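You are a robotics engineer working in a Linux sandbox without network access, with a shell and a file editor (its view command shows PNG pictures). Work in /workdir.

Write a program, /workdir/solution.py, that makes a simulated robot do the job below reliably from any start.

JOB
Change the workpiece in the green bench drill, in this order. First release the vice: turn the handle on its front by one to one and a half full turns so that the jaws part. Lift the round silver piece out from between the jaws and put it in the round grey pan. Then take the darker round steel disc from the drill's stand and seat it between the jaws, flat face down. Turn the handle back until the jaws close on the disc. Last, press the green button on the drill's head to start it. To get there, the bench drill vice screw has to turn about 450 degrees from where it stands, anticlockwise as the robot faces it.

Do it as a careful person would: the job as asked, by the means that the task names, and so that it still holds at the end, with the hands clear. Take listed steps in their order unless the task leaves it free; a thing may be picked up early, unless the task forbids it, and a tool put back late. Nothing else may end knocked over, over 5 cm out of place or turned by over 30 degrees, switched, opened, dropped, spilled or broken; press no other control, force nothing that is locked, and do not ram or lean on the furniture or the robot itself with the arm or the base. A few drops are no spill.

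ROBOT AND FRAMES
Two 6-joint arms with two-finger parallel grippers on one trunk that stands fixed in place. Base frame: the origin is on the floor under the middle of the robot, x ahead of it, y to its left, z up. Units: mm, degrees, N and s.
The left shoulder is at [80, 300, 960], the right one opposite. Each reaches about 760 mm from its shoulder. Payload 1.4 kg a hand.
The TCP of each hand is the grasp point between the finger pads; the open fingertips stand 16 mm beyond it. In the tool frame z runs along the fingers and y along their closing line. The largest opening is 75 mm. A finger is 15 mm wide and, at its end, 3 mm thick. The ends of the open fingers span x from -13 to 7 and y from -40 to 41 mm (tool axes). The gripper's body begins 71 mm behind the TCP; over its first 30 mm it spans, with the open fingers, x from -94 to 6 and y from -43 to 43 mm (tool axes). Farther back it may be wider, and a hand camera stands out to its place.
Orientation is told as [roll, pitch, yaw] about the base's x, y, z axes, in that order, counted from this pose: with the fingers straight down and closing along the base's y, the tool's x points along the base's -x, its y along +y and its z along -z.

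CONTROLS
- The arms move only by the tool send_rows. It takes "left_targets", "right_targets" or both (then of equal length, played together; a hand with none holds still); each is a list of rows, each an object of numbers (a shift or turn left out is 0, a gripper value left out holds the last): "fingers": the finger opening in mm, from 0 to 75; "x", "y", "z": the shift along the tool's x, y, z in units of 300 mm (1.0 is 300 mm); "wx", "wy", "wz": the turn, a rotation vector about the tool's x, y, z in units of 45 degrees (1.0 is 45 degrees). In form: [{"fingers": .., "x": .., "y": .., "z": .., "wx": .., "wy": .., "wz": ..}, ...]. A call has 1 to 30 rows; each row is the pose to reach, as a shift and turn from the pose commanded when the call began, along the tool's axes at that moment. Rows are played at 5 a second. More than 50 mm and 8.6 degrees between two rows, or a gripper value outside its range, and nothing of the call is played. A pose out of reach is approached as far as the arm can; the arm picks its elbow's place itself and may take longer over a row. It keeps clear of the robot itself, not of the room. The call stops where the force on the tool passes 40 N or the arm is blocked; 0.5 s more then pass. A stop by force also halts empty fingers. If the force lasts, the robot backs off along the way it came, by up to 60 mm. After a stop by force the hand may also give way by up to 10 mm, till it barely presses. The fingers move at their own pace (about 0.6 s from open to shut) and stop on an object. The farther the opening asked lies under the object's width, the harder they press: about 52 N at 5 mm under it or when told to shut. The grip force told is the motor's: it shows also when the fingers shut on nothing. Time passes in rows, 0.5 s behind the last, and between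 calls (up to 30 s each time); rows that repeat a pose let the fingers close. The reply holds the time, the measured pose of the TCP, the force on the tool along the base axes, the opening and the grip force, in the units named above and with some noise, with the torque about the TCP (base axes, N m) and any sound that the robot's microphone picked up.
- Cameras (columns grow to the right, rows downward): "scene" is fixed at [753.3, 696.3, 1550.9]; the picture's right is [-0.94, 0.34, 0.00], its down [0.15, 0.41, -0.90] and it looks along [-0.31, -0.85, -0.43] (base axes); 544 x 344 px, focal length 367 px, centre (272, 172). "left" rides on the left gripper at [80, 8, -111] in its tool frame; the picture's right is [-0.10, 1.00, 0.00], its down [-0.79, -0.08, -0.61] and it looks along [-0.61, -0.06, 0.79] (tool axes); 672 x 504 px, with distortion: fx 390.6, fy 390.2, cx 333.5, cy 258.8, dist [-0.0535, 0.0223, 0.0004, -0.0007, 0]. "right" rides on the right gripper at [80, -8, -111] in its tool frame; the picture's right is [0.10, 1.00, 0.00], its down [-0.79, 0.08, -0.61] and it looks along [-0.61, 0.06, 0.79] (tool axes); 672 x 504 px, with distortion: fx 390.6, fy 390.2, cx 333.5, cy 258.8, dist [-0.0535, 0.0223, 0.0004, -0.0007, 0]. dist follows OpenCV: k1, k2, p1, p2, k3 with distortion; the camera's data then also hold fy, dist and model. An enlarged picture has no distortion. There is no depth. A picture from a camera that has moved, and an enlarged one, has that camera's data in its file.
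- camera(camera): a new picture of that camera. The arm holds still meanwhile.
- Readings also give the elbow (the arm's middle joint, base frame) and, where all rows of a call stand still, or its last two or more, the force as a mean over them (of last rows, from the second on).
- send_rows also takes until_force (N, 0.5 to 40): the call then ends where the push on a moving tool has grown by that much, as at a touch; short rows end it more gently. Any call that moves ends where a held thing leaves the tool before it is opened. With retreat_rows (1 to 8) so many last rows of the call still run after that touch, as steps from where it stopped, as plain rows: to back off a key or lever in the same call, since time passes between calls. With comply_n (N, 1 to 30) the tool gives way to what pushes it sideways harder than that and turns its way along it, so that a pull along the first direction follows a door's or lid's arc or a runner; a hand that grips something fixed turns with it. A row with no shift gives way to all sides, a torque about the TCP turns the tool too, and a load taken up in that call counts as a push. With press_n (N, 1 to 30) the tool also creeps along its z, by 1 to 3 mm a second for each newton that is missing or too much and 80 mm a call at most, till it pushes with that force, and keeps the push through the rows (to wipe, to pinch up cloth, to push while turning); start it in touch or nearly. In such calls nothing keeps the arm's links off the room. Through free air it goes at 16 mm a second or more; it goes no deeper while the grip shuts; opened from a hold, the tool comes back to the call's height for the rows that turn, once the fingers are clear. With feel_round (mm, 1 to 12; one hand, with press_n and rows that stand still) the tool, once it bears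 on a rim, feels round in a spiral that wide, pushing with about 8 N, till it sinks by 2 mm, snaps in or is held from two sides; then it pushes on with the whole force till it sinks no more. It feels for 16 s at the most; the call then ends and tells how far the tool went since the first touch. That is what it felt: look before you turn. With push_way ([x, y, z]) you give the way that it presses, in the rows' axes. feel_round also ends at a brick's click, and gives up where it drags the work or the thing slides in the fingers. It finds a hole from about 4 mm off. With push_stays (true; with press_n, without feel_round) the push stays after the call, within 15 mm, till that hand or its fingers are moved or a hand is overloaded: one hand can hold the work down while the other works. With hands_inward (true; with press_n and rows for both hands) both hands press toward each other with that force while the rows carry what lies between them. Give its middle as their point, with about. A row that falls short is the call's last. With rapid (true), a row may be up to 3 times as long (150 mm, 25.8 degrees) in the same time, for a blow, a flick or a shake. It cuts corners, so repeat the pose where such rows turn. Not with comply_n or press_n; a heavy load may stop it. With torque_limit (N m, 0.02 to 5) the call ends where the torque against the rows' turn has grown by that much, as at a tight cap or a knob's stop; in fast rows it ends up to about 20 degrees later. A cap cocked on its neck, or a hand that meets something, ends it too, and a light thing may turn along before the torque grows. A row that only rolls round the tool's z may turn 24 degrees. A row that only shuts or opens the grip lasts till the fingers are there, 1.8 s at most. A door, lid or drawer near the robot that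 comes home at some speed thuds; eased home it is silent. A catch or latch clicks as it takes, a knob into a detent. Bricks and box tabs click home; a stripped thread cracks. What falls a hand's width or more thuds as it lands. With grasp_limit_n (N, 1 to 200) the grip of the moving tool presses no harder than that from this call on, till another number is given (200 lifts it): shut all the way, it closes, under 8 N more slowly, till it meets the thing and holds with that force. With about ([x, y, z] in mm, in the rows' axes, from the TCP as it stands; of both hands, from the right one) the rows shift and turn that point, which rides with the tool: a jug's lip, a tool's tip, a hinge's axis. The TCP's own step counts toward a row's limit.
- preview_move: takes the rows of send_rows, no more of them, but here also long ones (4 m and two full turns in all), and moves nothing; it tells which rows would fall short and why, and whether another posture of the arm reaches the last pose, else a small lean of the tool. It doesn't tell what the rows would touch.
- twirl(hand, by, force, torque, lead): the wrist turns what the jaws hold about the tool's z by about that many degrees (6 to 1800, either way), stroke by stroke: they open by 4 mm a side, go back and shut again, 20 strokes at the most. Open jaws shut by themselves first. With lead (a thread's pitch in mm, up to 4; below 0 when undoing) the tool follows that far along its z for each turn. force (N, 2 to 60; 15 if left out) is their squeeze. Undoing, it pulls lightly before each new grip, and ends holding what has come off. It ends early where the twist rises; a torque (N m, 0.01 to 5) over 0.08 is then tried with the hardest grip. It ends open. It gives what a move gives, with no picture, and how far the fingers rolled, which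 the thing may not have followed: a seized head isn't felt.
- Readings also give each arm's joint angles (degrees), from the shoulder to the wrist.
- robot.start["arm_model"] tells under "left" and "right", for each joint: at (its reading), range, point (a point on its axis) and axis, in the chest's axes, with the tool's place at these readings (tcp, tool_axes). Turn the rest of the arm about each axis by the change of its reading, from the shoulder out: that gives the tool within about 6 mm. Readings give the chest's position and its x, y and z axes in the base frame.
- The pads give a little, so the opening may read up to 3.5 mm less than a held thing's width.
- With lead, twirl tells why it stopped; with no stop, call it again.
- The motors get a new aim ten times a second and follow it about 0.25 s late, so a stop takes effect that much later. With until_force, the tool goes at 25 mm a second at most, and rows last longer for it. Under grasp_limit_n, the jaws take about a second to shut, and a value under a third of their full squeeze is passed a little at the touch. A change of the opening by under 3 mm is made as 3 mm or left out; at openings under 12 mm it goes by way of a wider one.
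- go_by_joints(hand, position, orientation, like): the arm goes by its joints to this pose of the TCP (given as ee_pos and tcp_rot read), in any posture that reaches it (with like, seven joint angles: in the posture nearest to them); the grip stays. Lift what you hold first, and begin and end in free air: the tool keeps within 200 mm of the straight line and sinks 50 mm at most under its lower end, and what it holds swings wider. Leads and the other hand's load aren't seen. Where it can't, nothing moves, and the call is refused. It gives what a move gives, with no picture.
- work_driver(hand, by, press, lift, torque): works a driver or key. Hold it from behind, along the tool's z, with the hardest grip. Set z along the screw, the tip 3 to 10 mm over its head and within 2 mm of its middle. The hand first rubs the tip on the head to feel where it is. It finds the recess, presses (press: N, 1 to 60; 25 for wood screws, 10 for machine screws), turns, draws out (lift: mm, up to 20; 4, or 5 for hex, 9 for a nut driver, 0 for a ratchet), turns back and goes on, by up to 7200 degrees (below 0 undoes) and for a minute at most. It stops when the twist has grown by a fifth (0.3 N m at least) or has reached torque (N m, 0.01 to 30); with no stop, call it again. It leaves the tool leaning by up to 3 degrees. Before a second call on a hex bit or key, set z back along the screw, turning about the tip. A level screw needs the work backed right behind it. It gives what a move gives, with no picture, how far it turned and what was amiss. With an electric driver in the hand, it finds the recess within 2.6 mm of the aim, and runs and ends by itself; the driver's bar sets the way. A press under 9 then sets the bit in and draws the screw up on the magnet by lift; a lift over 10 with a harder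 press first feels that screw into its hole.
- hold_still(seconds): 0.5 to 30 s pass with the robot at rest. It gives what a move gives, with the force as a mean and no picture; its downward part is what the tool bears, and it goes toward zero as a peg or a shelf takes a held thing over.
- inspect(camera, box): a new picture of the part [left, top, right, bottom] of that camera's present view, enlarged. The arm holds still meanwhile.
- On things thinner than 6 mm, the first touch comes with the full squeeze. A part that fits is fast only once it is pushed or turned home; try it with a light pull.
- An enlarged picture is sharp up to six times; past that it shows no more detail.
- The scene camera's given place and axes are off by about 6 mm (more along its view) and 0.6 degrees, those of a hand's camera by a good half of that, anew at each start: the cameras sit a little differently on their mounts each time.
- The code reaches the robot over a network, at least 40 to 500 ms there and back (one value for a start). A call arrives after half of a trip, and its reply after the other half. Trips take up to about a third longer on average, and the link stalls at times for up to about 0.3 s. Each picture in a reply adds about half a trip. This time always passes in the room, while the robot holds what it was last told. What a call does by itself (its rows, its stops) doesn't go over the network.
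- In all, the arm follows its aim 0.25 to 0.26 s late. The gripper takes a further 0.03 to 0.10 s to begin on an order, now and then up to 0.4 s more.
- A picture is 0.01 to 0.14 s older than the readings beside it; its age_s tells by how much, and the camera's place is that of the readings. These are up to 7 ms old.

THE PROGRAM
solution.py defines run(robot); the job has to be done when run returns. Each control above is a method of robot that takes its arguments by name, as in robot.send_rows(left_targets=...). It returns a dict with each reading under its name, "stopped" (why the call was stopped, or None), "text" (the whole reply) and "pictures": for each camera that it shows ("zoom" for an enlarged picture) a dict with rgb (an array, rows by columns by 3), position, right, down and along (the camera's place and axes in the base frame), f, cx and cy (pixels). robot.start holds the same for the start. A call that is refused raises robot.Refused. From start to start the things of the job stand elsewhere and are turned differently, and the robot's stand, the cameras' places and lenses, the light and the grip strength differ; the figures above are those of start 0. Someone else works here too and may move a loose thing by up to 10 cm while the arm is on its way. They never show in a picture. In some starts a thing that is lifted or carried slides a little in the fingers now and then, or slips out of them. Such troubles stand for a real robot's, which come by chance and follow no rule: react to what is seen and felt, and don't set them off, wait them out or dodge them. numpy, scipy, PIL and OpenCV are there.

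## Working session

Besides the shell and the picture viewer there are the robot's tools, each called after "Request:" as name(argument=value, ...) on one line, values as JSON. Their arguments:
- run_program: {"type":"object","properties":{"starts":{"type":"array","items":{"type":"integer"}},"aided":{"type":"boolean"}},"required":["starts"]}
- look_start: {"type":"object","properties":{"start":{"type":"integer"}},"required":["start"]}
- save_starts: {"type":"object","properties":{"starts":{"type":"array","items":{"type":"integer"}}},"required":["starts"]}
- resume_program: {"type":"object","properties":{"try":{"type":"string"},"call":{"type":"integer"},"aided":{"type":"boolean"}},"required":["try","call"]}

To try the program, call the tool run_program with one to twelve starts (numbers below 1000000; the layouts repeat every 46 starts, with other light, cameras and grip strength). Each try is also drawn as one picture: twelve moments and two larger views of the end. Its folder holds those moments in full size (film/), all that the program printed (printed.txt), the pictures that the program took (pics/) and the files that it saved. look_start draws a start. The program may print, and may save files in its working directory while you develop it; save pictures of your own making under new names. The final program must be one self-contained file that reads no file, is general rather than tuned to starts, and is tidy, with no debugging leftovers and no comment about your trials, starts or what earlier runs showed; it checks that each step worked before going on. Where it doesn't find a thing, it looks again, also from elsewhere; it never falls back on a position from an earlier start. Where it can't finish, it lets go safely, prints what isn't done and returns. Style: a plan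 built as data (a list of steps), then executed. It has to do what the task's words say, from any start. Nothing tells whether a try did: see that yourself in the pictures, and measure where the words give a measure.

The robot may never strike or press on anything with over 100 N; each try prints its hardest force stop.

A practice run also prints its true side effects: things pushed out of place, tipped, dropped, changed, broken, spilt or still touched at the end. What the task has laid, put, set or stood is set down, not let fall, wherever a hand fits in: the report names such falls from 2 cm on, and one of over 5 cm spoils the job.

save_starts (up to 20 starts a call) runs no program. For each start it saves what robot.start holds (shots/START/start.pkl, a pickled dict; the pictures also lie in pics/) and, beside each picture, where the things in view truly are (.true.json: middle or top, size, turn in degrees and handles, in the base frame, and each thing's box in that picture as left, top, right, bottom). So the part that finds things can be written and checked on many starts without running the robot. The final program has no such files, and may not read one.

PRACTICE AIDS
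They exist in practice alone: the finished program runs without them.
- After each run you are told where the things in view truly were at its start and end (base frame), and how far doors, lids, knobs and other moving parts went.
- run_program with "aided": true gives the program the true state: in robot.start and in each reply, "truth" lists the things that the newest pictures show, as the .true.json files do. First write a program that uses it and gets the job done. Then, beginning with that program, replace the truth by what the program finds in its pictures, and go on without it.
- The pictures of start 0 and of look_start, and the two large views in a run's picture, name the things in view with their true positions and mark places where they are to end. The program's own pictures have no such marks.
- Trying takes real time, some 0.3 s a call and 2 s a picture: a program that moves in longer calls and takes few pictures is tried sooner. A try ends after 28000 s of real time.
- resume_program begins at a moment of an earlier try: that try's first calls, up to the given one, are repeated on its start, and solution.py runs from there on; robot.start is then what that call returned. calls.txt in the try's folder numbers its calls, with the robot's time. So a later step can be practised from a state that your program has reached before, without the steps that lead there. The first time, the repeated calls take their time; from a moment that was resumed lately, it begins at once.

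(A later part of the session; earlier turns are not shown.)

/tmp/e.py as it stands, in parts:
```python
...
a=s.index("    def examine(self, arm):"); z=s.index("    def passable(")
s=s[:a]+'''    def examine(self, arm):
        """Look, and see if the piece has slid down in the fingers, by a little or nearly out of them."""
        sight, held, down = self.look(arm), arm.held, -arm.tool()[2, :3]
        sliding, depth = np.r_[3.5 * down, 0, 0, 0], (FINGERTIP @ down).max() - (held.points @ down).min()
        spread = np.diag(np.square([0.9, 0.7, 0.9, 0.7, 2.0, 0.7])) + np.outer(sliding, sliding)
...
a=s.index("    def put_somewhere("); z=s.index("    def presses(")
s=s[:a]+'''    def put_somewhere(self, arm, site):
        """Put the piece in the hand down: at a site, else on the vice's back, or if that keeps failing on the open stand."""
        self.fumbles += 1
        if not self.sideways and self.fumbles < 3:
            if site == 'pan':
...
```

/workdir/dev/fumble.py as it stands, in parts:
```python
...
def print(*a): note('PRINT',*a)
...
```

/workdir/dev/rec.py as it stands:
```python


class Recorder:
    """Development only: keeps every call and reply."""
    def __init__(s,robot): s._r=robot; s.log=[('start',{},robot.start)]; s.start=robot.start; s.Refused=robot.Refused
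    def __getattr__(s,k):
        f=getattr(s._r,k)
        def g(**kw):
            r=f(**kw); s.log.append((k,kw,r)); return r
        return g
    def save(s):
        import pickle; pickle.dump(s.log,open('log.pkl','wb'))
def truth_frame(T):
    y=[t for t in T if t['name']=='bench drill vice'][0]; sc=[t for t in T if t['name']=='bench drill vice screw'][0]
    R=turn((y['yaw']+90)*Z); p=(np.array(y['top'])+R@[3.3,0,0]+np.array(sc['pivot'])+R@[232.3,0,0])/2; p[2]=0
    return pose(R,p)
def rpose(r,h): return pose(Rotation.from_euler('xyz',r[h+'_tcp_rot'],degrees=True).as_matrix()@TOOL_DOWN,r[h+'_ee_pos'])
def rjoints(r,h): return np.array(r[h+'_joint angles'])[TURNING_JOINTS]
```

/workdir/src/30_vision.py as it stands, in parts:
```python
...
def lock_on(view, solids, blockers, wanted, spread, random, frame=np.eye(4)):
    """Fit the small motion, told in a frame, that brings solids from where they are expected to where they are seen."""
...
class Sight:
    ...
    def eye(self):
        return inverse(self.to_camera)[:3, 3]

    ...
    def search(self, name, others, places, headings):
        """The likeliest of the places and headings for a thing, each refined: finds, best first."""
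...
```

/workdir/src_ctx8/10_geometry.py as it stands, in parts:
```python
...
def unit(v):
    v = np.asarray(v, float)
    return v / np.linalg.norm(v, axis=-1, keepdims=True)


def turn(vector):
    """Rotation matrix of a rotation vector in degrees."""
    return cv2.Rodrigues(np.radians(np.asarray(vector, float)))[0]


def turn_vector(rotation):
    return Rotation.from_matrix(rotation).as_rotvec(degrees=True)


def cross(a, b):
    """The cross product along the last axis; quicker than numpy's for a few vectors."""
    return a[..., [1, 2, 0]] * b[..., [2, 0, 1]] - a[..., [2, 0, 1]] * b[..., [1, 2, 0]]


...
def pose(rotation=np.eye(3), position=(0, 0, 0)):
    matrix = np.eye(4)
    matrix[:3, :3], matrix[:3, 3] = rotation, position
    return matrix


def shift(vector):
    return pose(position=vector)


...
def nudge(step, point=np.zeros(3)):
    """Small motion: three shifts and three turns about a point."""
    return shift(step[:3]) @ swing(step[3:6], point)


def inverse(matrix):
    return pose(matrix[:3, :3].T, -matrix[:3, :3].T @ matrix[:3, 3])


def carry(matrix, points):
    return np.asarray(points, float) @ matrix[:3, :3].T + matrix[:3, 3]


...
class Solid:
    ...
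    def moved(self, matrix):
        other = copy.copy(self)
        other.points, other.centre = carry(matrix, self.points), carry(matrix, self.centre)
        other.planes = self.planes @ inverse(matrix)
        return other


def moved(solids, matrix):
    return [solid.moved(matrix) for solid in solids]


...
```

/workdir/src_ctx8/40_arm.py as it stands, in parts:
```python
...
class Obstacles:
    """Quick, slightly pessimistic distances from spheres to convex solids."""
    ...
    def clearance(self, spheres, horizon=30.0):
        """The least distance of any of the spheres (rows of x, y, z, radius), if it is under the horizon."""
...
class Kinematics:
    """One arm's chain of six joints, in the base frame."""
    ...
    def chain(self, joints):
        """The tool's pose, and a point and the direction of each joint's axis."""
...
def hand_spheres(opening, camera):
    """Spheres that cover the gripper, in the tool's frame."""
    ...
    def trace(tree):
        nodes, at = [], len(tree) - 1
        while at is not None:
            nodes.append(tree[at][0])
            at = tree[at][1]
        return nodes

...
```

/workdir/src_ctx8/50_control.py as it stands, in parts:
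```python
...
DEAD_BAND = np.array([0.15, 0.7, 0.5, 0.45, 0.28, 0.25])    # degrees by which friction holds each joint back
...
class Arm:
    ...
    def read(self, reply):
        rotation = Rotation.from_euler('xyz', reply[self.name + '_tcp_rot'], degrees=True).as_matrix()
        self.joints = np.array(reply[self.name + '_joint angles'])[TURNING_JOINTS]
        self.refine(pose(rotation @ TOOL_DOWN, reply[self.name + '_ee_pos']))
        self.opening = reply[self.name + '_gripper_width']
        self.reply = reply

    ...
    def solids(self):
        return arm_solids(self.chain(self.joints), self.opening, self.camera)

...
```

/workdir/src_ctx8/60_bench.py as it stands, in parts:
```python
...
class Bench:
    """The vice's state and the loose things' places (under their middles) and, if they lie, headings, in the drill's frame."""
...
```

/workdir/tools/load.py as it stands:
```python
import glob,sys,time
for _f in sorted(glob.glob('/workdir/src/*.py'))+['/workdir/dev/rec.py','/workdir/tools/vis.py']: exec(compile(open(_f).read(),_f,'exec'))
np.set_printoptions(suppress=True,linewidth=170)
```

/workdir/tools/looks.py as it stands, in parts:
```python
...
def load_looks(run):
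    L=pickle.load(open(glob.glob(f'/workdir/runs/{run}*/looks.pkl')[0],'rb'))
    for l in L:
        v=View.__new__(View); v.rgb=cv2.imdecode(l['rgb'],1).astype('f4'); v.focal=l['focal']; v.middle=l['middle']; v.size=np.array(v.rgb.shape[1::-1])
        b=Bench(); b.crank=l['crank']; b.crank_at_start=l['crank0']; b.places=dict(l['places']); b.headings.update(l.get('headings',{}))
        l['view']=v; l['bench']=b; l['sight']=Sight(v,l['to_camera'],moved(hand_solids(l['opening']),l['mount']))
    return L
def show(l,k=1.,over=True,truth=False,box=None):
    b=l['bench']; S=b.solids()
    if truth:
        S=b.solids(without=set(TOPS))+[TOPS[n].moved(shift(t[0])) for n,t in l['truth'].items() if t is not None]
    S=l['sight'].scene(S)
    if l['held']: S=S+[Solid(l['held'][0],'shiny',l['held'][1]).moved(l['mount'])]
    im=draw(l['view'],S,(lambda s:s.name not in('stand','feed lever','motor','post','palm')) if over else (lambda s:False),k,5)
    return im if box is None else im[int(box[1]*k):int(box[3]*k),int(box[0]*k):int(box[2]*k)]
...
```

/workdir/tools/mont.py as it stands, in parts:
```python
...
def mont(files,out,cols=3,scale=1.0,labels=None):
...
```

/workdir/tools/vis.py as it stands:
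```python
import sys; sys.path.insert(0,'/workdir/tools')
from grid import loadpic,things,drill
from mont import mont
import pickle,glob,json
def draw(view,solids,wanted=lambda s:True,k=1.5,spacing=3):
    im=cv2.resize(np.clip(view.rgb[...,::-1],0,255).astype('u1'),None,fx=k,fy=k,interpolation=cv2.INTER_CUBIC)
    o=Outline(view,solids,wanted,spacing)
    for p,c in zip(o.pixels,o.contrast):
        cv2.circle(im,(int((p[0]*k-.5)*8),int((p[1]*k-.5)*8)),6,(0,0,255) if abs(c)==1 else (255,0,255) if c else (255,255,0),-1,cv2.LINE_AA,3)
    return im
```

View /workdir/v/a.png

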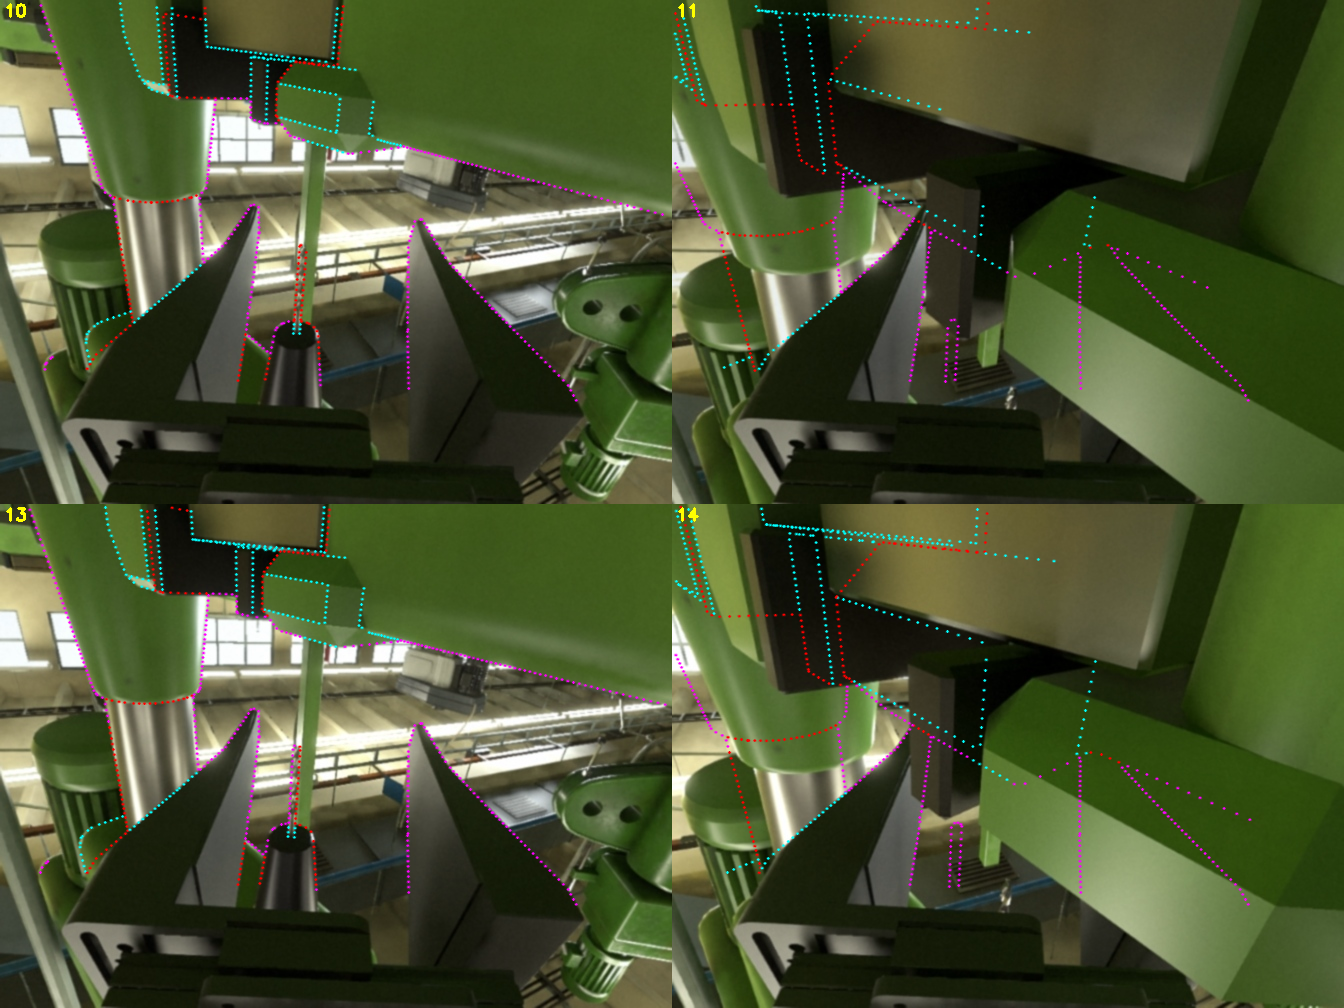

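```bash
cd /workdir && ls runs | python3 -c "
import sys,collections
c=collections.defaultdict(list)
for l in sys.stdin:
    r,s=l.strip().split('_start')
    if int(r)>=18: c[int(s)%46].append(r)
print('never',[k for k in range(46) if k not in c]); print('only<22',[k for k in c if max(c[k])<'022']); print({k:c[k] for k in (1,14,27)})
"
cat > dev/t_clear.py <<'E'
import sys
args=sys.argv[1:]; sys.argv[0]='x'
exec(open('/workdir/tools/looks.py').read())
for d in sorted(sum([glob.glob('/workdir/runs/'+a) for a in args],[])):
    try: Ls=pickle.load(open(d+'/looks.pkl','rb'))
    except: continue
    tr=open(d+'/trace.txt').read()
    import re
    for i,l in enumerate(Ls):
        T=l['tool']
        if abs(T[0,3])<25 and abs(T[1,3])<35 and T[2,3]<1000:
            b=Bench(); b.crank=l['crank']; b.crank_at_start=l['crank0']
            cam=inverse(l['mount'])[:3,3]; H=hand_spheres(l['opening'],cam); S=np.c_[carry(T,H[:,:3]),H[:,3]]
            res=[]
            for part,sl in (('cam',slice(-1,None)),('stalk',slice(-9,-1)),('palm',slice(-34,-9))):
                c=min((Obstacles([s]).clearance(S[sl],60),s.name) for s in b.solids())
                res.append('%s %.1f %s'%(part,*c))
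            sup=re.search(r'look#%d \w+ sup ([\d.]+) \d+ nudge (\[[^\]]*\])'%i,tr)
            z=T[:3,2]
            print(d.split('/')[-1],i,l['arm'],'held' if l['held'] else '    ','az %.0f tilt %.0f y %.0f'%(np.degrees(np.arctan2(z[1],z[0])),np.degrees(np.arccos(-z[2])),T[1,3]),'sup',sup.group(1),'|',' | '.join(res),carry(T,cam).round())
E
export OMP_NUM_THREADS=1; python3 dev/t_clear.py '028_*' '0*_start1' '0*_start14' '0*_start47' | cut -c1-200
```

```text
never []
only<22 [1, 13, 14, 34, 10, 3, 6, 9]
{1: ['018', '021'], 14: ['018'], 27: ['028']}
018_start1 11 left      az -60 tilt 80 y -6 sup 0.51 | cam 33.4 sliding jaw | stalk 39.2 sliding jaw | palm 17.6 chuck [-59. 106. 910.]
018_start1 34 left held az -90 tilt 82 y 7 sup 0.48 | cam 52.7 base | stalk 60.0 bar | palm 36.6 sliding jaw [  3. 131. 894.]
018_start1 35 left held az -90 tilt 78 y 7 sup 0.48 | cam 58.4 base | stalk 60.0 bar | palm 35.0 chuck [  2. 135. 898.]
018_start14 12 left      az -75 tilt 80 y 33 sup 0.42 | cam 60.0 bar | stalk 60.0 bar | palm 54.7 chuck [-25. 155. 907.]
018_start14 35 left held az -45 tilt 74 y 3 sup 0.45 | cam 34.4 deck | stalk 35.6 sliding jaw | palm 18.4 chuck [-93. 100. 913.]
018_start14 36 left held az -45 tilt 74 y 2 sup 0.46 | cam 34.4 deck | stalk 34.5 sliding jaw | palm 17.9 chuck [-93. 100. 911.]
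021_start47 11 left      az -60 tilt 80 y -9 sup 0.47 | cam 27.0 sliding jaw | stalk 33.5 sliding jaw | palm 15.5 chuck [-53.  99. 915.]
021_start47 15 left      az -60 tilt 80 y -11 sup 0.49 | cam 24.6 sliding jaw | stalk 30.1 sliding jaw | palm 18.6 chuck [-63.  97. 910.]
028_start206 12 right      az 44 tilt 75 y -7 sup 0.49 | cam 39.8 deck | stalk 44.9 sliding jaw | palm 22.4 chuck [ -96. -105.  923.]
028_start206 28 right held az 45 tilt 76 y 1 sup 0.52 | cam 31.4 deck | stalk 38.7 deck | palm 22.4 chuck [-103.  -97.  913.]
028_start206 29 right held az 45 tilt 74 y -4 sup 0.5 | cam 37.5 deck | stalk 41.0 sliding jaw | palm 20.5 chuck [-100. -103.  909.]
028_start207 12 left      az -45 tilt 75 y 3 sup 0.52 | cam 32.6 deck | stalk 36.9 sliding jaw | palm 22.6 chuck [-92.  98. 923.]
028_start207 28 left held az -61 tilt 75 y 2 sup 0.5 | cam 44.7 sliding jaw | stalk 48.6 sliding jaw | palm 21.8 chuck [-65. 117. 911.]
028_start207 29 left held az -61 tilt 75 y 4 sup 0.51 | cam 46.2 sliding jaw | stalk 49.2 sliding jaw | palm 20.9 chuck [-62. 118. 909.]
028_start208 13 right      az 91 tilt 80 y -6 sup 0.4 | cam 60.0 bar | stalk 60.0 bar | palm 32.8 chuck [   4. -132.  904.]
028_start208 29 right held az 44 tilt 80 y -3 sup 0.46 | cam 29.1 bed | stalk 32.6 sliding jaw | palm 29.8 chuck [-93. -96. 896.]
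028_start208 30 right held az 45 tilt 80 y -3 sup 0.45 | cam 27.9 bed | stalk 32.6 sliding jaw | palm 28.9 sliding jaw [-92. -96. 893.]
028_start211 11 right      az 45 tilt 80 y 17 sup 0.11 | cam 9.8 deck | stalk 17.5 deck | palm 15.8 chuck [-87. -75. 912.]
028_start211 14 right      az 45 tilt 81 y 15 sup 0.11 | cam 10.9 deck | stalk 18.7 deck | palm 18.5 chuck [-89. -76. 911.]
028_start211 17 right      az 45 tilt 80 y 14 sup 0.11 | cam 12.8 deck | stalk 20.6 deck | palm 19.2 chuck [-89. -78. 911.]
028_start211 20 right      az 45 tilt 80 y 13 sup 0.21 | cam 14.6 deck | stalk 21.8 deck | palm 21.8 chuck [-92. -80. 909.]
028_start211 23 right      az 45 tilt 84 y 8 sup 0.22 | cam 15.7 deck | stalk 22.3 deck | palm 32.1 chuck [-90. -81. 900.]
028_start211 26 right      az 46 tilt 80 y 16 sup 0.17 | cam 11.5 deck | stalk 19.2 deck | palm 20.5 chuck [-92. -77. 914.]
028_start211 29 right      az 45 tilt 81 y 12 sup 0.22 | cam 14.7 deck | stalk 22.5 deck | palm 23.3 chuck [-91. -80. 910.]
028_start211 32 right      az 45 tilt 80 y 11 sup 0.19 | cam 16.5 deck | stalk 23.9 deck | palm 23.2 chuck [-92. -82. 910.]
028_start211 35 right      az 45 tilt 80 y 9 sup 0.19 | cam 18.6 deck | stalk 26.3 deck | palm 24.6 chuck [-92. -84. 911.]
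028_start213 11 left      az -45 tilt 76 y 4 sup 0.46 | cam 32.4 sliding jaw | stalk 38.3 sliding jaw | palm 23.2 chuck [-82. 102. 926.]
028_start213 27 left held az -75 tilt 76 y 3 sup 0.44 | cam 53.8 sliding plate | stalk 55.8 sliding plate | palm 21.5 chuck [-24. 125. 914.]
028_start213 28 left held az -75 tilt 77 y 5 sup 0.46 | cam 55.2 sliding plate | stalk 56.0 sliding plate | palm 27.6 chuck [-23. 126. 906.]
028_start216 11 right      az 45 tilt 76 y -9 sup 0.49 | cam 41.4 sliding jaw | stalk 45.3 sliding jaw | palm 23.8 chuck [ -94. -107.  922.]
028_start216 27 right held az 45 tilt 75 y -1 sup 0.48 | cam 34.3 deck | stalk 40.8 sliding jaw | palm 21.2 chuck [ -99. -100.  916.]
028_start216 28 right held az 45 tilt 76 y -4 sup 0.48 | cam 36.5 deck | stalk 39.4 sliding jaw | palm 22.1 chuck [ -97. -102.  908.]
028_start217 11 left      az -45 tilt 75 y 4 sup 0.52 | cam 34.5 deck | stalk 40.1 sliding jaw | palm 21.6 chuck [-96. 100. 925.]
028_start217 29 left held az -75 tilt 75 y 2 sup 0.5 | cam 57.1 sliding jaw | stalk 60.0 bar | palm 20.5 chuck [-38. 129. 912.]
028_start217 30 left held az -75 tilt 76 y 5 sup 0.49 | cam 58.2 sliding jaw | stalk 60.0 bar | palm 26.6 chuck [-37. 130. 902.]
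028_start219 12 right      az 45 tilt 76 y -6 sup 0.4 | cam 36.8 sliding jaw | stalk 43.8 sliding jaw | palm 21.8 chuck [ -92. -103.  932.]
028_start219 28 right held az 45 tilt 76 y -4 sup 0.43 | cam 34.1 deck | stalk 38.1 sliding jaw | palm 21.5 chuck [ -94. -100.  916.]
028_start219 29 right held az 45 tilt 76 y -4 sup 0.43 | cam 34.3 deck | stalk 36.4 sliding jaw | palm 22.7 chuck [ -93. -100.  909.]
028_start220 12 right      az 45 tilt 76 y -8 sup 0.48 | cam 34.0 sliding jaw | stalk 38.4 sliding jaw | palm 22.7 chuck [ -92. -100.  927.]
028_start220 28 right held az 45 tilt 76 y -3 sup 0.51 | cam 28.6 deck | stalk 35.0 sliding jaw | palm 20.7 chuck [-94. -94. 918.]
028_start220 29 right held az 45 tilt 75 y -3 sup 0.51 | cam 29.5 deck | stalk 32.5 sliding jaw | palm 20.3 chuck [-94. -95. 910.]
028_start221 11 right      az 45 tilt 76 y -6 sup 0.46 | cam 33.1 sliding jaw | stalk 39.0 sliding jaw | palm 21.4 chuck [ -88. -101.  927.]
028_start221 27 right held az 45 tilt 75 y -5 sup 0.46 | cam 33.1 deck | stalk 37.8 sliding jaw | palm 22.8 chuck [-93. -99. 918.]
028_start221 28 right held az 44 tilt 73 y -5 sup 0.45 | cam 35.6 sliding jaw | stalk 35.2 sliding jaw | palm 18.8 chuck [ -92. -101.  914.]
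028_start222 12 right      az 45 tilt 76 y -12 sup 0.45 | cam 40.8 sliding jaw | stalk 46.2 sliding jaw | palm 24.8 chuck [ -87. -110.  926.]
028_start222 28 right held az 45 tilt 75 y -4 sup 0.44 | cam 37.3 deck | stalk 38.8 sliding jaw | palm 24.2 chuck [ -95. -103.  914.]
028_start222 29 right held az 46 tilt 76 y -4 sup 0.44 | cam 37.6 deck | stalk 39.1 sliding jaw | palm 26.1 chuck [ -94. -103.  908.]
028_start225 12 right      az 45 tilt 76 y -11 sup 0.44 | cam 38.5 sliding jaw | stalk 43.4 sliding jaw | palm 23.9 chuck [ -87. -107.  924.]
028_start225 35 right held az 45 tilt 75 y -4 sup 0.45 | cam 34.2 sliding jaw | stalk 35.4 sliding jaw | palm 20.0 chuck [ -89. -101.  914.]
028_start225 36 right held az 45 tilt 75 y -5 sup 0.46 | cam 35.1 sliding jaw | stalk 35.3 sliding jaw | palm 20.0 chuck [ -89. -102.  910.]
```

```bash
cd /workdir && cat > dev/t_defl.py <<'E'
import sys
args=sys.argv[1:]; sys.argv[0]='x'
exec(open('/workdir/tools/looks.py').read())
L=load_looks(args[0]); rng=np.random.default_rng(0); ims=[]
for i in map(int,args[1:]):
    l=L[i]; b=l['bench']
    fits=[]
    for k in range(4):
        S=np.diag(np.square([6,6,6,3.5,2.5,2.5]))
        fits.append(lock_on(l['view'],moved(b.solids(),l['to_camera']),l['sight'].blockers,is_matched,S,rng))
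    fit=max(fits,key=lambda f:f.support)
    tc=nudge(fit.values)@l['to_camera']
    f2=lock_on(l['view'],moved(b.solids(),tc),l['sight'].blockers,is_matched,S/3,rng); tc=nudge(f2.values)@tc
    T=inverse(tc)@l['mount']; T0=l['tool']; d=inverse(T0)@T
    cam=inverse(l['mount'])[:3,3]; H=hand_spheres(l['opening'],cam); Sp=np.c_[carry(T,H[:,:3]),H[:,3]]
    res=[]
    for part,sl in (('cam',slice(-1,None)),('stalk',slice(-9,-1)),('palm',slice(-34,-9)),('fing',slice(0,-34))):
        c=min((Obstacles([s]).clearance(Sp[sl],60),s.name) for s in b.solids()); res.append('%s %.1f %s'%(part,*c))
    print(i,'sup %.2f'%f2.support,'shift(drill)',(T[:3,3]-T0[:3,3]).round(1),'turn(tool)',turn_vector(d[:3,:3]).round(1),'cam',carry(T,cam).round(),'|'.join(res),cam.round(1))
    l['sight'].to_camera=tc; ims.append(show(l))
mont(ims[:4],'/workdir/v/a.png',2,1,args[1:5])
E
export OMP_NUM_THREADS=1; python3 dev/t_defl.py 028_start211 11 20 23 35 14 17 26 29 32
```

```text
11 sup 0.20 shift(drill) [  7.4  -9.3 -14.5] turn(tool) [0.1 2.9 1.9] cam [-84. -85. 904.] cam 17.2 sliding jaw|stalk 19.2 sliding jaw|palm 15.0 chuck|fing 10.8 silver piece [  80.2   -8.6 -109.7]
20 sup 0.44 shift(drill) [19.  -2.3 -9.7] turn(tool) [0.6 0.6 0.4] cam [-75. -82. 901.] cam 13.5 sliding jaw|stalk 14.3 sliding jaw|palm 13.1 chuck|fing 13.2 silver piece [  80.2   -8.6 -109.7]
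23 sup 0.46 shift(drill) [18.2 -3.5 -8.9] turn(tool) [0.8 0.6 0.3] cam [-74. -84. 892.] cam 15.9 bed|stalk 17.3 sliding jaw|palm 24.7 chuck|fing 12.3 silver piece [  80.2   -8.6 -109.7]
35 sup 0.46 shift(drill) [17.9 -2.1 -9.8] turn(tool) [0.7 0.5 0.3] cam [-76. -85. 903.] cam 16.3 sliding jaw|stalk 18.4 sliding jaw|palm 14.4 chuck|fing 15.3 silver piece [  80.2   -8.6 -109.7]
14 sup 0.45 shift(drill) [ 24.7  -3.2 -11.3] turn(tool) [1.  0.6 0.4] cam [-66. -78. 901.] cam 10.9 sliding jaw|stalk 11.7 sliding jaw|palm 7.9 chuck|fing 14.2 silver piece [  80.2   -8.6 -109.7]
17 sup 0.46 shift(drill) [ 25.5  -3.4 -11.4] turn(tool) [1.  0.6 0.4] cam [-66. -80. 901.] cam 12.6 sliding jaw|stalk 13.2 sliding jaw|palm 8.5 chuck|fing 13.5 silver piece [  80.2   -8.6 -109.7]
26 sup 0.46 shift(drill) [ 21.2  -4.  -10. ] turn(tool) [0.9 0.6 0.4] cam [-73. -80. 905.] cam 10.4 sliding jaw|stalk 13.7 sliding jaw|palm 9.0 chuck|fing 17.9 chuck [  80.2   -8.6 -109.7]
29 sup 0.45 shift(drill) [ 18.5  -2.3 -10. ] turn(tool) [0.8 0.6 0.3] cam [-75. -82. 901.] cam 13.4 sliding jaw|stalk 14.8 sliding jaw|palm 13.5 chuck|fing 15.7 silver piece [  80.2   -8.6 -109.7]
32 sup 0.45 shift(drill) [18.9 -1.9 -9.6] turn(tool) [0.8 0.5 0.3] cam [-75. -83. 902.] cam 14.5 sliding jaw|stalk 15.8 sliding jaw|palm 13.5 chuck|fing 14.3 silver piece [  80.2   -8.6 -109.7]
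```

View /workdir/runs/028_start211/film.png

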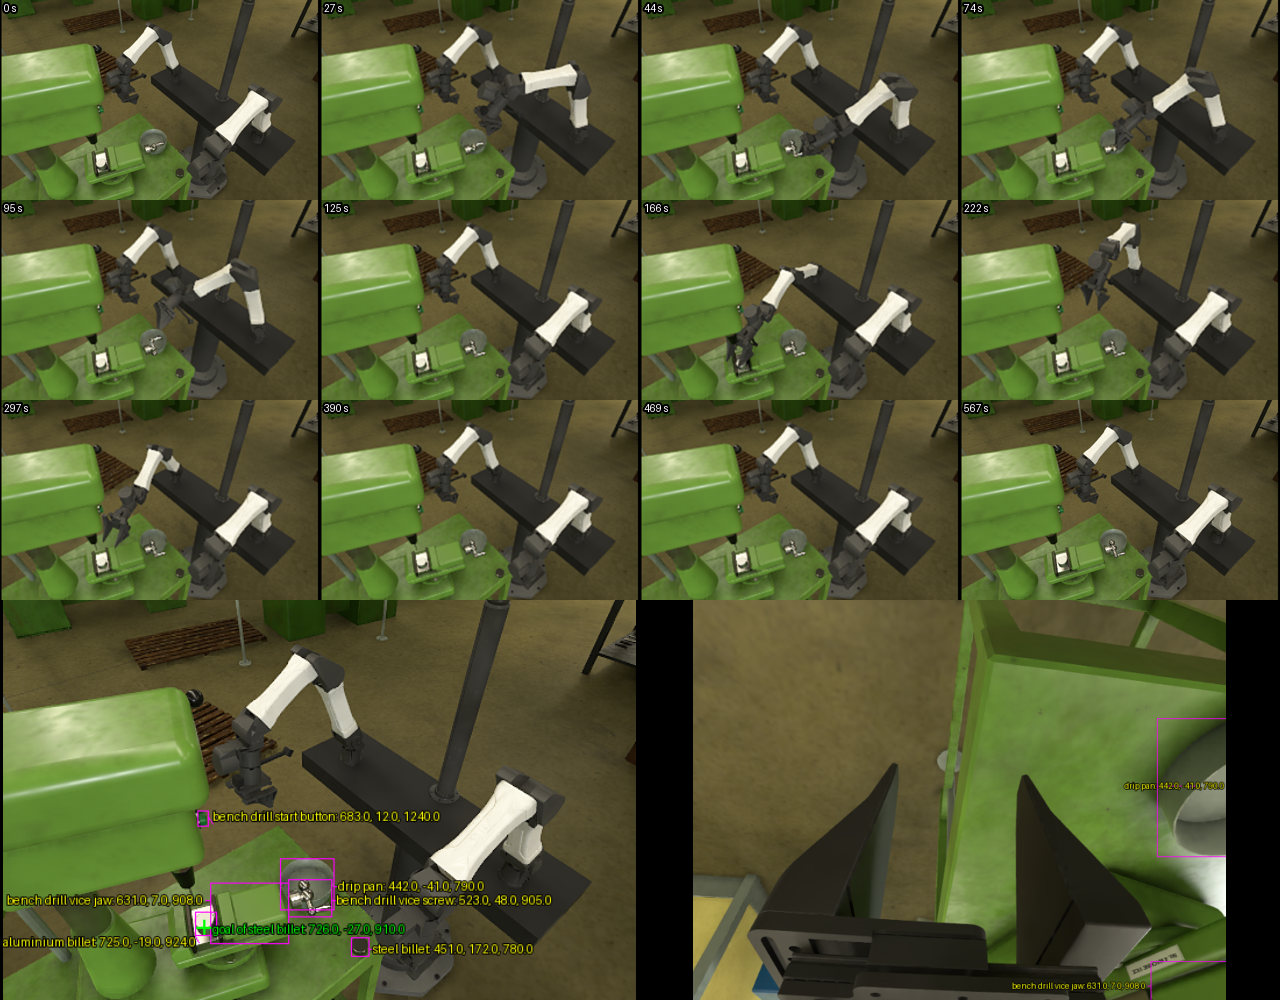

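View /workdir/v/a.png

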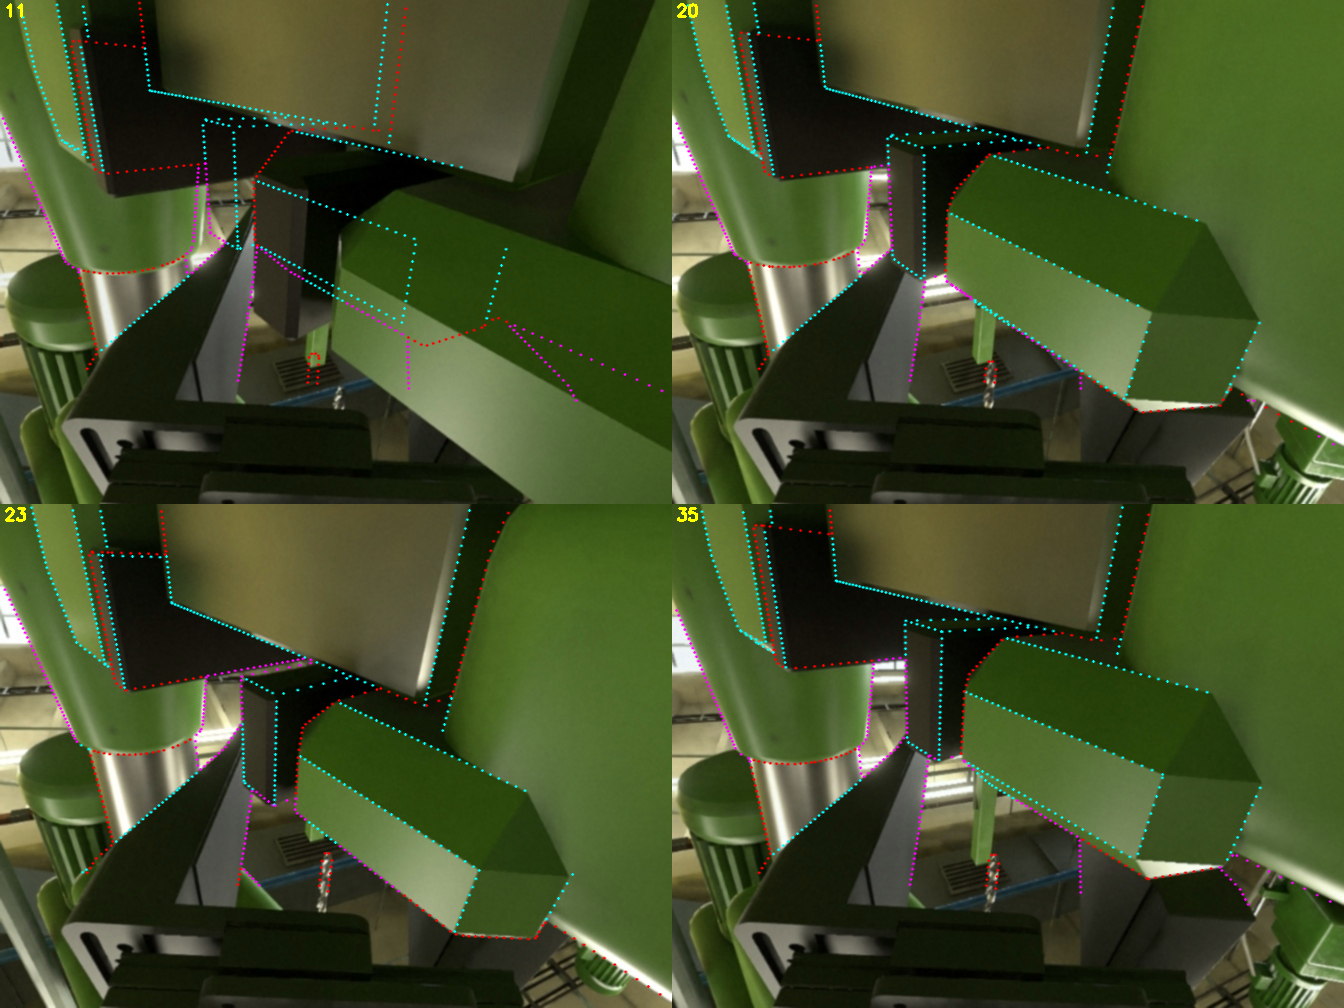

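```bash
cd /workdir && python3 - <<'E'
import pickle,numpy as np
L=pickle.load(open('runs/028_start211/log.pkl','rb'))
for n in (62,63,64,65,66,67,68,69,70,84,85,86,87,88):
    k,kw,r=L[n-1]
    print(n,k,r['right_ee_pos'],r['right_tcp_rot'],r['right_joint angles'],r['chest position'],np.round(r['chest axes'][0],3))
print(L[65][2]['text'][:1500])
E
```

```text
62 send_rows [515.6, -106.4, 1062.8] [-0.3, -40.3, 19.2] [23.8, 25.4, 0.0, 60.8, 53.6, 93.2, 3.5] [-0.0, 0.1, 960.1] [1. 0. 0.]
63 send_rows [677.5, -49.8, 946.4] [-0.3, -74.2, 24.1] [21.5, 46.3, 0.0, 78.0, -18.5, 87.8, -0.7] [-0.0, 0.1, 960.1] [1. 0. 0.]Traceback (most recent call last):
  File "<stdin>", line 5, in <module>
KeyError: 'right_ee_pos'
```

```bash
cd /workdir && python3 - <<'E'
import pickle,numpy as np
L=pickle.load(open('runs/028_start211/log.pkl','rb'))
for n in (62,63,64,65,66,67,68,69,70,71,72,84,85,86,87,88):
    k,kw,r=L[n-1]
    if 'right_ee_pos' in r: print(n,k,r['right_ee_pos'],r['right_tcp_rot'],r['right_joint angles'],r['right_elbow'])
    else: print(n,k,r['text'][:300])
M=pickle.load(open('runs/028_start211/moves.pkl','rb'))
for m in M:
    if 62<=m['n']<=72: print(m['n'],m['q'].round(1))
E
grep -E "look#" runs/028_start211/trace.txt | head -12 | cut -c1-150
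```

```text
62 send_rows [515.6, -106.4, 1062.8] [-0.3, -40.3, 19.2] [23.8, 25.4, 0.0, 60.8, 53.6, 93.2, 3.5] [182.1, -246.1, 1199.2]
63 send_rows [677.5, -49.8, 946.4] [-0.3, -74.2, 24.1] [21.5, 46.3, 0.0, 78.0, -18.5, 87.8, -0.7] [256.0, -222.9, 1141.9]
64 camera taken
65 send_rows [682.1, -47.6, 948.8] [0.3, -75.4, 23.6] [21.5, 47.1, 0.0, 77.0, -19.5, 87.6, -0.5] [259.0, -221.9, 1140.0]
66 send_rows [746.4, -13.0, 951.9] [-0.1, -74.9, 23.9] [22.4, 72.5, 0.0, 27.3, 5.3, 88.6, -0.4] [311.0, -196.0, 1039.0]
67 camera taken
68 send_rows [748.4, -19.1, 946.3] [1.0, -74.4, 22.4] [21.9, 72.7, 0.0, 27.8, 5.1, 88.5, -0.1] [312.1, -199.0, 1039.2]
69 send_rows [747.5, -16.3, 947.1] [1.4, -74.6, 22.4] [22.0, 72.7, 0.0, 27.6, 5.1, 88.3, -0.1] [312.0, -198.0, 1038.0]
70 send_rows [751.4, -16.0, 936.1] [1.8, -77.4, 22.1] [21.9, 71.7, 0.0, 34.6, -3.7, 88.0, 0.0] [311.0, -199.0, 1043.0]
71 send_rows [750.6, -15.8, 935.2] [0.8, -77.0, 22.8] [22.0, 71.8, 0.0, 34.4, -3.2, 88.4, -0.2] [310.9, -197.9, 1043.0]
72 send_rows [750.4, -15.8, 934.8] [1.5, -77.1, 22.0] [22.0, 71.6, 0.0, 35.0, -3.7, 88.4, 0.0] [310.9, -199.0, 1044.0]
84 camera taken
85 send_rows [679.0, -43.9, 949.9] [0.7, -74.4, 23.5] [22.0, 46.8, 0.0, 76.3, -17.5, 87.9, -0.4] [257.1, -220.1, 1140.9]
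86 camera taken
87 send_rows [743.9, -14.3, 950.5] [2.1, -75.2, 21.5] [22.4, 69.9, 0.0, 32.9, 2.0, 88.7, 0.2] [308.1, -198.2, 1051.0]
88 camera taken
63 [ 21.6  46.3  78.  -18.4  87.9  -0.7]
65 [ 21.5  47.1  77.  -19.5  87.7  -0.5]
66 [22.4 72.5 27.3  5.3 88.7 -0.4]
68 [21.9 72.7 27.7  5.2 88.5 -0.1]
69 [22.  72.6 27.9  4.9 88.2 -0.1]
70 [21.9 71.7 34.7 -3.8 88.  -0. ]
71 [22.  71.6 34.6 -3.3 88.4 -0.2]
72 [22.  71.4 35.2 -3.8 88.5  0. ]
[3] look#0 left sup 0.41 470 nudge [-2.7 -0.3  2.9  1.8 -1.6 -0.2] tool [-282.2    0.5 1028.5]
[6] look#1 right sup 0.48 556 nudge [-14.8  -4.9  -7.2   5.2   0.3   1.5] tool [-214.7 -134.5 1044.9]
[9] look#2 left sup 0.38 426 nudge [-0.7  0.4 -0.1  0.  -0.2 -0.2] tool [-304.4   -3.7 1006.8]
[12] look#3 left sup 0.43 429 nudge [ 4.1  3.3  4.7 -0.1 -1.4  0.3] tool [-318.6  -16.   944.5]
[24] look#4 left sup 0.44 379 nudge [1.9 1.8 0.5 0.4 0.  0.3] tool [-315.7   41.   886.8]
[27] look#5 left sup 0.47 377 nudge [-0.5 -0.1  0.9 -0.3  0.3 -0.3] tool [-311.5  -23.1  877. ]
[41] look#6 left sup 0.46 402 nudge [ 0.9  1.1 -1.3 -0.   0.1  0.6] tool [-315.    12.1  942.2]
[44] look#7 left sup 0.4 464 nudge [ 0.5  0.  -0.5  0.3  0.1 -0.1] tool [-312.7  -48.3  949.5]
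[58] look#8 left sup 0.43 485 nudge [-1.2 -0.5  0.5  0.1  0.   0.2] tool [-311.5   68.2  897.7]
[61] look#9 right sup 0.49 588 nudge [-0.4 -0.4 -1.4 -0.1 -0.3 -0.7] tool [-183.5 -140.6 1077.7]
[64] look#10 right sup 0.5 544 nudge [ 3.2 -0.   7.8  0.  -0.2  0.4] tool [-58.3 -40.  967.8]
[67] look#11 right sup 0.11 557 nudge [ 6.   0.8  6.1 -0.3  0.7  0.1] tool [ -7.4  17.1 972.9]
```

```bash
cd /workdir && python3 - <<'E'
import glob,re,numpy as np
np.set_printoptions(suppress=True,linewidth=170,precision=1)
E=[];N=[];low=[]
for f in sorted(glob.glob('runs/02*/trace.txt')):
    t=open(f).read()
    for m in re.finditer(r'errors (\w+) (\[.*\])',t): E.append(eval(m.group(2)))
    for m in re.finditer(r'look#(\d+) (\w+) sup ([\d.]+) (\d+) nudge \[([^\]]*)\] tool \[([^\]]*)\]',t):
        i,s,c=int(m.group(1)),float(m.group(3)),int(m.group(4)); n=np.array(m.group(5).split(),float); T=np.array(m.group(6).split(),float)
        N.append((np.linalg.norm(n[:3]),i,s,c,f.split('/')[1],T,n))
E=np.array(E); print(len(E)); print('mean',E.mean(0)); print('sd  ',E.std(0)); print('max ',abs(E).max(0))
print(len(N),'looks; big nudges after the first two')
for r in sorted([r for r in N if r[1]>1 and r[2]>.25],key=lambda r:-r[0])[:14]: print(round(r[0],1),*r[1:])
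print('low support, many points')
L=[r for r in N if r[2]<.3 and r[3]>200]; print(len(L))
for r in L:
    if '211' not in r[4] and r[2]<.27: print(round(r[0],1),*r[1:])
E
```

```text
48
mean [-0.3  3.3  2.1 -0.  -0.2 -0.  -0.2  0.   0.4  0.4 -0.4  0.  -0.2 -0.3 -0.4 -0.  -0.1 -0.2]
sd   [9.8 9.9 1.8 0.4 0.2 0.4 0.4 0.5 0.7 2.7 1.2 1.4 1.1 1.2 1.5 0.2 0.2 0.8]
max  [22.7 22.4  7.4  0.8  0.8  1.1  1.4  1.1  2.2  6.4  3.2  3.4  2.8  5.5  6.   0.5  0.7  2.1]
4566 looks; big nudges after the first two
18.3 3 0.37 436 022_start128 [-293.8  -18.9  942.3] [ -3.1   7.8 -16.3   2.5   1.1  -2.6]
16.2 4 0.38 444 028_start220 [-299.3  -21.5  943.8] [ -4.1   4.8 -14.9   2.5   1.3  -2.5]
14.6 3 0.41 421 020_start62 [-324.3  -17.6  942.1] [ 8.7  3.9 11.1  0.9 -2.3  1. ]
14.3 3 0.4 455 022_start127 [-301.5  -17.8  946.3] [ -0.6   9.9 -10.3   2.5   0.3  -1.6]
13.8 3 0.36 454 021_start48 [-304.8  -20.9  941.1] [  4.2   7.  -11.1   3.   -0.3  -0.8]
13.6 3 0.36 449 024_start48 [-303.8  -21.5  940.6] [  4.2   4.9 -12.    2.6  -0.2  -1.3]
13.5 11 0.51 526 020_start49 [-64.8 -60.  982.8] [  0.4 -12.3   5.6   0.8  -0.5   1.1]
13.5 3 0.38 445 023_start130 [-304.6  -22.7  939.2] [ 6.9  7.9 -8.5  2.8 -0.6 -1.5]
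12.7 3 0.39 462 028_start208 [-302.1  -22.   943.5] [  0.    3.9 -12.1   1.6   0.3  -1.3]
12.4 3 0.43 445 022_start116 [-299.9  -20.3  943.1] [ -1.4   2.  -12.2   1.2   1.   -1.9]
12.2 12 0.49 532 027_start168 [ -6.4  62.6 969.6] [ 3.7  6.1 -9.9  0.2 -0.2  1.5]
12.1 12 0.52 545 021_start76 [ -7.8  62.3 968.8] [ 4.2  7.  -8.9  0.  -0.4  0.9]
12.0 3 0.43 487 025_start140 [-302.3  -24.8  944.7] [  2.6   4.2 -10.9   3.   -0.4  -0.9]
11.9 3 0.42 434 024_start129 [-325.4  -17.1  944.5] [ 5.5  0.1 10.5 -0.  -1.6  1.4]
low support, many points
32
1.7 25 0.24 210 020_start63 [-270.7 -115.5  840. ] [ 0.7  1.5  0.4  0.   0.3 -0.1]
0.8 23 0.25 211 020_start77 [-253.3 -115.6  846.6] [ 0.5 -0.6  0.1 -0.1 -0.1  0.2]
2.3 21 0.26 221 027_start155 [-273.  -114.6  842.7] [ 1.8  0.6  1.3 -0.1  0.3 -0.1]
4.2 23 0.25 215 027_start169 [-289.8 -107.5  873.1] [-0.6 -3.4 -2.4  0.3 -0.4 -0.1]
0.3 18 0.25 222 028_start217 [-226.  -129.2  844.5] [ 0.   0.1 -0.3 -0.2 -0.1 -0. ]
```

```bash
cd /workdir && cat > dev/err3.py <<'E'
import sys,re
sys.argv[0]='x'
exec(open('/workdir/tools/looks.py').read())
D=[]
for d in sorted(glob.glob('/workdir/runs/02[2-8]_start*')):
    run=d.split('/')[-1]
    try: Ls=pickle.load(open(d+'/looks.pkl','rb')); M=pickle.load(open(d+'/moves.pkl','rb'))
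    except: continue
    tr=open(d+'/trace.txt').read()
    sup={int(m.group(1)):(float(m.group(2)),int(m.group(3))) for m in re.finditer(r'look#(\d+) \w+ sup ([\d.]+) (\d+)',tr)}
    if run=='028_start211':
        L=load_looks(run); rng=np.random.default_rng(0)
        for i in (14,17,20,23,26,29,32,35):
            l=L[i]; b=l['bench']; S=np.diag(np.square([6,6,6,3.5,2.5,2.5]))
            tc=l['to_camera']@shift((-20,3,10))
            for k in range(2): fit=lock_on(l['view'],moved(b.solids(),tc),l['sight'].blockers,is_matched,S/3,rng); tc=nudge(fit.values)@tc
            Ls[i]['tool']=inverse(tc)@l['mount']; sup[i]=(fit.support,fit.count)
    for arm in ('left','right'):
        rows=[]
        for i,l in enumerate(Ls):
            if l['arm']!=arm or sup[i][0]<.33 or sup[i][1]<250: continue
            m=[m for m in M if m['arm']==arm and m['n']<=l['n']][-1]
            rows.append((i,m['q'],l['tool'],m['weight'],m['lead']))
        D.append((run,arm,rows))
pickle.dump(D,open('/workdir/v/errdata.pkl','wb')); print(len(D),sum(len(r) for _,_,r in D))
E
cat > dev/err4.py <<'E'
import sys
exec(open('/workdir/tools/load.py').read())
np.set_printoptions(precision=2)
D=pickle.load(open('/workdir/v/errdata.pkl','rb'))
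st=pickle.load(open('/workdir/shots/0/start.pkl','rb')); K={a:Kinematics(st,a) for a in('left','right')}
def lin(k,rows):
    # frame from mean, residuals and twist columns in the base frame at the tcp
    F=[r[2]@inverse(k.chain(r[1])[0]) for r in rows]
    yaw=np.median([np.degrees(np.arctan2(f[1,0],f[0,0])) for f in F]); R=turn(yaw*Z)
    t=np.mean([r[2][:3,3]-R@k.chain(r[1])[0][:3,3] for r in rows],0)*(1,1,0); Fr=pose(R,t)
    out=[]
    for i,q,T,w,lead in rows:
        tool,p,ax=k.chain(q); Tb=inverse(Fr)@T; c=tool[:3,3]
        y=np.r_[Tb[:3,3]-c,turn_vector(Tb[:3,:3]@tool[:3,:3].T)]
        rot=lambda a,pt:np.r_[np.radians(np.cross(a,c-pt)),a]; tra=lambda a:np.r_[a,0,0,0]
        J=np.array([rot(a,pt) for a,pt in zip(ax,p)])
        cols={'frame':[tra(a) for a in np.eye(3)]+[rot(a,np.array([600,0,900.])) for a in np.eye(3)],'joint':J,
          'seat':[tra(a) for a in tool[:3,:3].T]+[rot(a,c) for a in tool[:3,:3].T]}
        r=np.radians(q)
        for h in (1,2,3,4): cols['h%d'%h]=np.r_[J*np.sin(h*r)[:,None],J*np.cos(h*r)[:,None]]
        g=[np.cross(a,carry(tool,(-44,0,-110))-pt)[2]/300 for a,pt in zip(ax,p)]
        cols['grav']=J*np.array(g)[:,None]
        cols['lead']=J*(lead/DEAD_BAND)[:,None]
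        cols['cross']=np.concatenate([J*r[j] for j in range(6)])
        tl=[]
        for j in range(1,6):
            u=unit(np.cross(ax[j],ax[j-1]) if abs(ax[j]@ax[j-1])<.9 else p[j]-p[j-1]); tl+=[rot(u,p[j]),rot(np.cross(u,ax[j]),p[j])]
        cols['tilt']=tl
        cols['len']=[tra(unit(p[2]-p[1])),tra(unit(p[3]-p[2])),tra(unit(p[4]-p[3]))]
        out.append((y,{a:np.array(b).T for a,b in cols.items()}))
    return out
LIN=[(run,arm,lin(K[arm],rows),[r[0] for r in rows]) for run,arm,rows in D if len(rows)>3]
pickle.dump(LIN,open('/workdir/v/errlin.pkl','wb'))
for run,arm,L,idx in LIN:
    if run=='028_start211' and arm=='right':
        rows=[r for a,b,r in D if a==run and b==arm][0]
        for (y,_),r in zip(L,rows): print(r[0],r[1].round(0),y.round(1))
E
export OMP_NUM_THREADS=1; python3 dev/err3.py && python3 dev/err4.py
```

```text
128 2424
1 [ 23.  16.  85.  36.  78. -12.] [-1.2  8.6 15.9  2.5 -4.9  0.1]
9 [24. 25. 61. 54. 93.  3.] [-0.6  9.5 15.6  2.6 -4.7  0.2]
10 [ 22.  46.  78. -18.  88.  -1.] [-10.    2.6  21.6   1.9  -5.    0.5]
12 [26. 29. 56. 56. 95.  4.] [-0.5 10.2 14.3  2.8 -4.5  0.1]
13 [ 22.  47.  76. -18.  88.  -0.] [-9.1  1.4 21.4  1.9 -5.   0.3]
14 [22. 70. 33.  2. 89.  0.] [ 11.8 -11.   10.3   1.8  -4.3  -0.6]
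15 [26. 27. 58. 54. 95.  4.] [-0.4 10.4 14.6  2.8 -4.4  0.1]
16 [ 22.  46.  77. -18.  88.  -0.] [-9.9  2.7 21.3  1.8 -5.   0.4]
17 [22. 70. 33.  2. 88. -0.] [ 12.  -11.2  10.1   1.8  -4.4  -0.7]
18 [ 12.  33.  47.  63.  72. -21.] [ 6.6  3.9 10.4  1.6 -5.1 -0.5]
19 [ 22.  45.  77. -18.  87.  -1.] [-8.5  0.4 22.   1.8 -5.2  0.2]
20 [23. 67. 39. -0. 88. -0.] [ 9.4 -9.3 11.8  1.8 -4.5 -0.5]
21 [26. 26. 60. 54. 94.  4.] [-0.2 10.6 14.3  2.7 -4.4  0.1]
22 [ 22.  46.  82. -27.  87.  -0.] [-13.2   2.9  23.3   1.7  -5.2   0.5]
23 [ 22.  65.  48. -11.  88.   0.] [ 3.8 -7.3 15.3  1.8 -4.6 -0.3]
25 [ 21.  47.  76. -18.  87.  -0.] [-9.4  1.9 21.7  1.8 -5.1  0.4]
26 [23. 67. 37.  1. 88. -0.] [10.  -9.8 11.5  1.8 -4.4 -0.4]
27 [ 11.  34.  47.  63.  71. -21.] [ 7.8  3.4 10.5  1.5 -5.1 -0.5]
28 [ 22.  45.  78. -18.  87.  -0.] [-9.3  0.5 21.4  1.9 -5.   0.3]
29 [22. 66. 40. -2. 88. -0.] [ 8.3 -8.7 12.6  1.8 -4.5 -0.5]
31 [ 22.  46.  79. -19.  88.  -0.] [-9.9  0.3 21.9  1.9 -5.   0.3]
32 [22. 66. 40. -1. 88. -0.] [ 9.  -8.4 12.1  1.8 -4.5 -0.5]
33 [ 11.  32.  49.  63.  71. -21.] [ 6.2  4.  11.6  1.5 -5.  -0.4]
34 [ 22.  45.  79. -19.  87.  -0.] [-10.2   0.5  21.7   1.9  -5.    0.4]
35 [22. 66. 41. -1. 88. -0.] [ 7.8 -7.9 12.5  1.8 -4.5 -0.4]
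```

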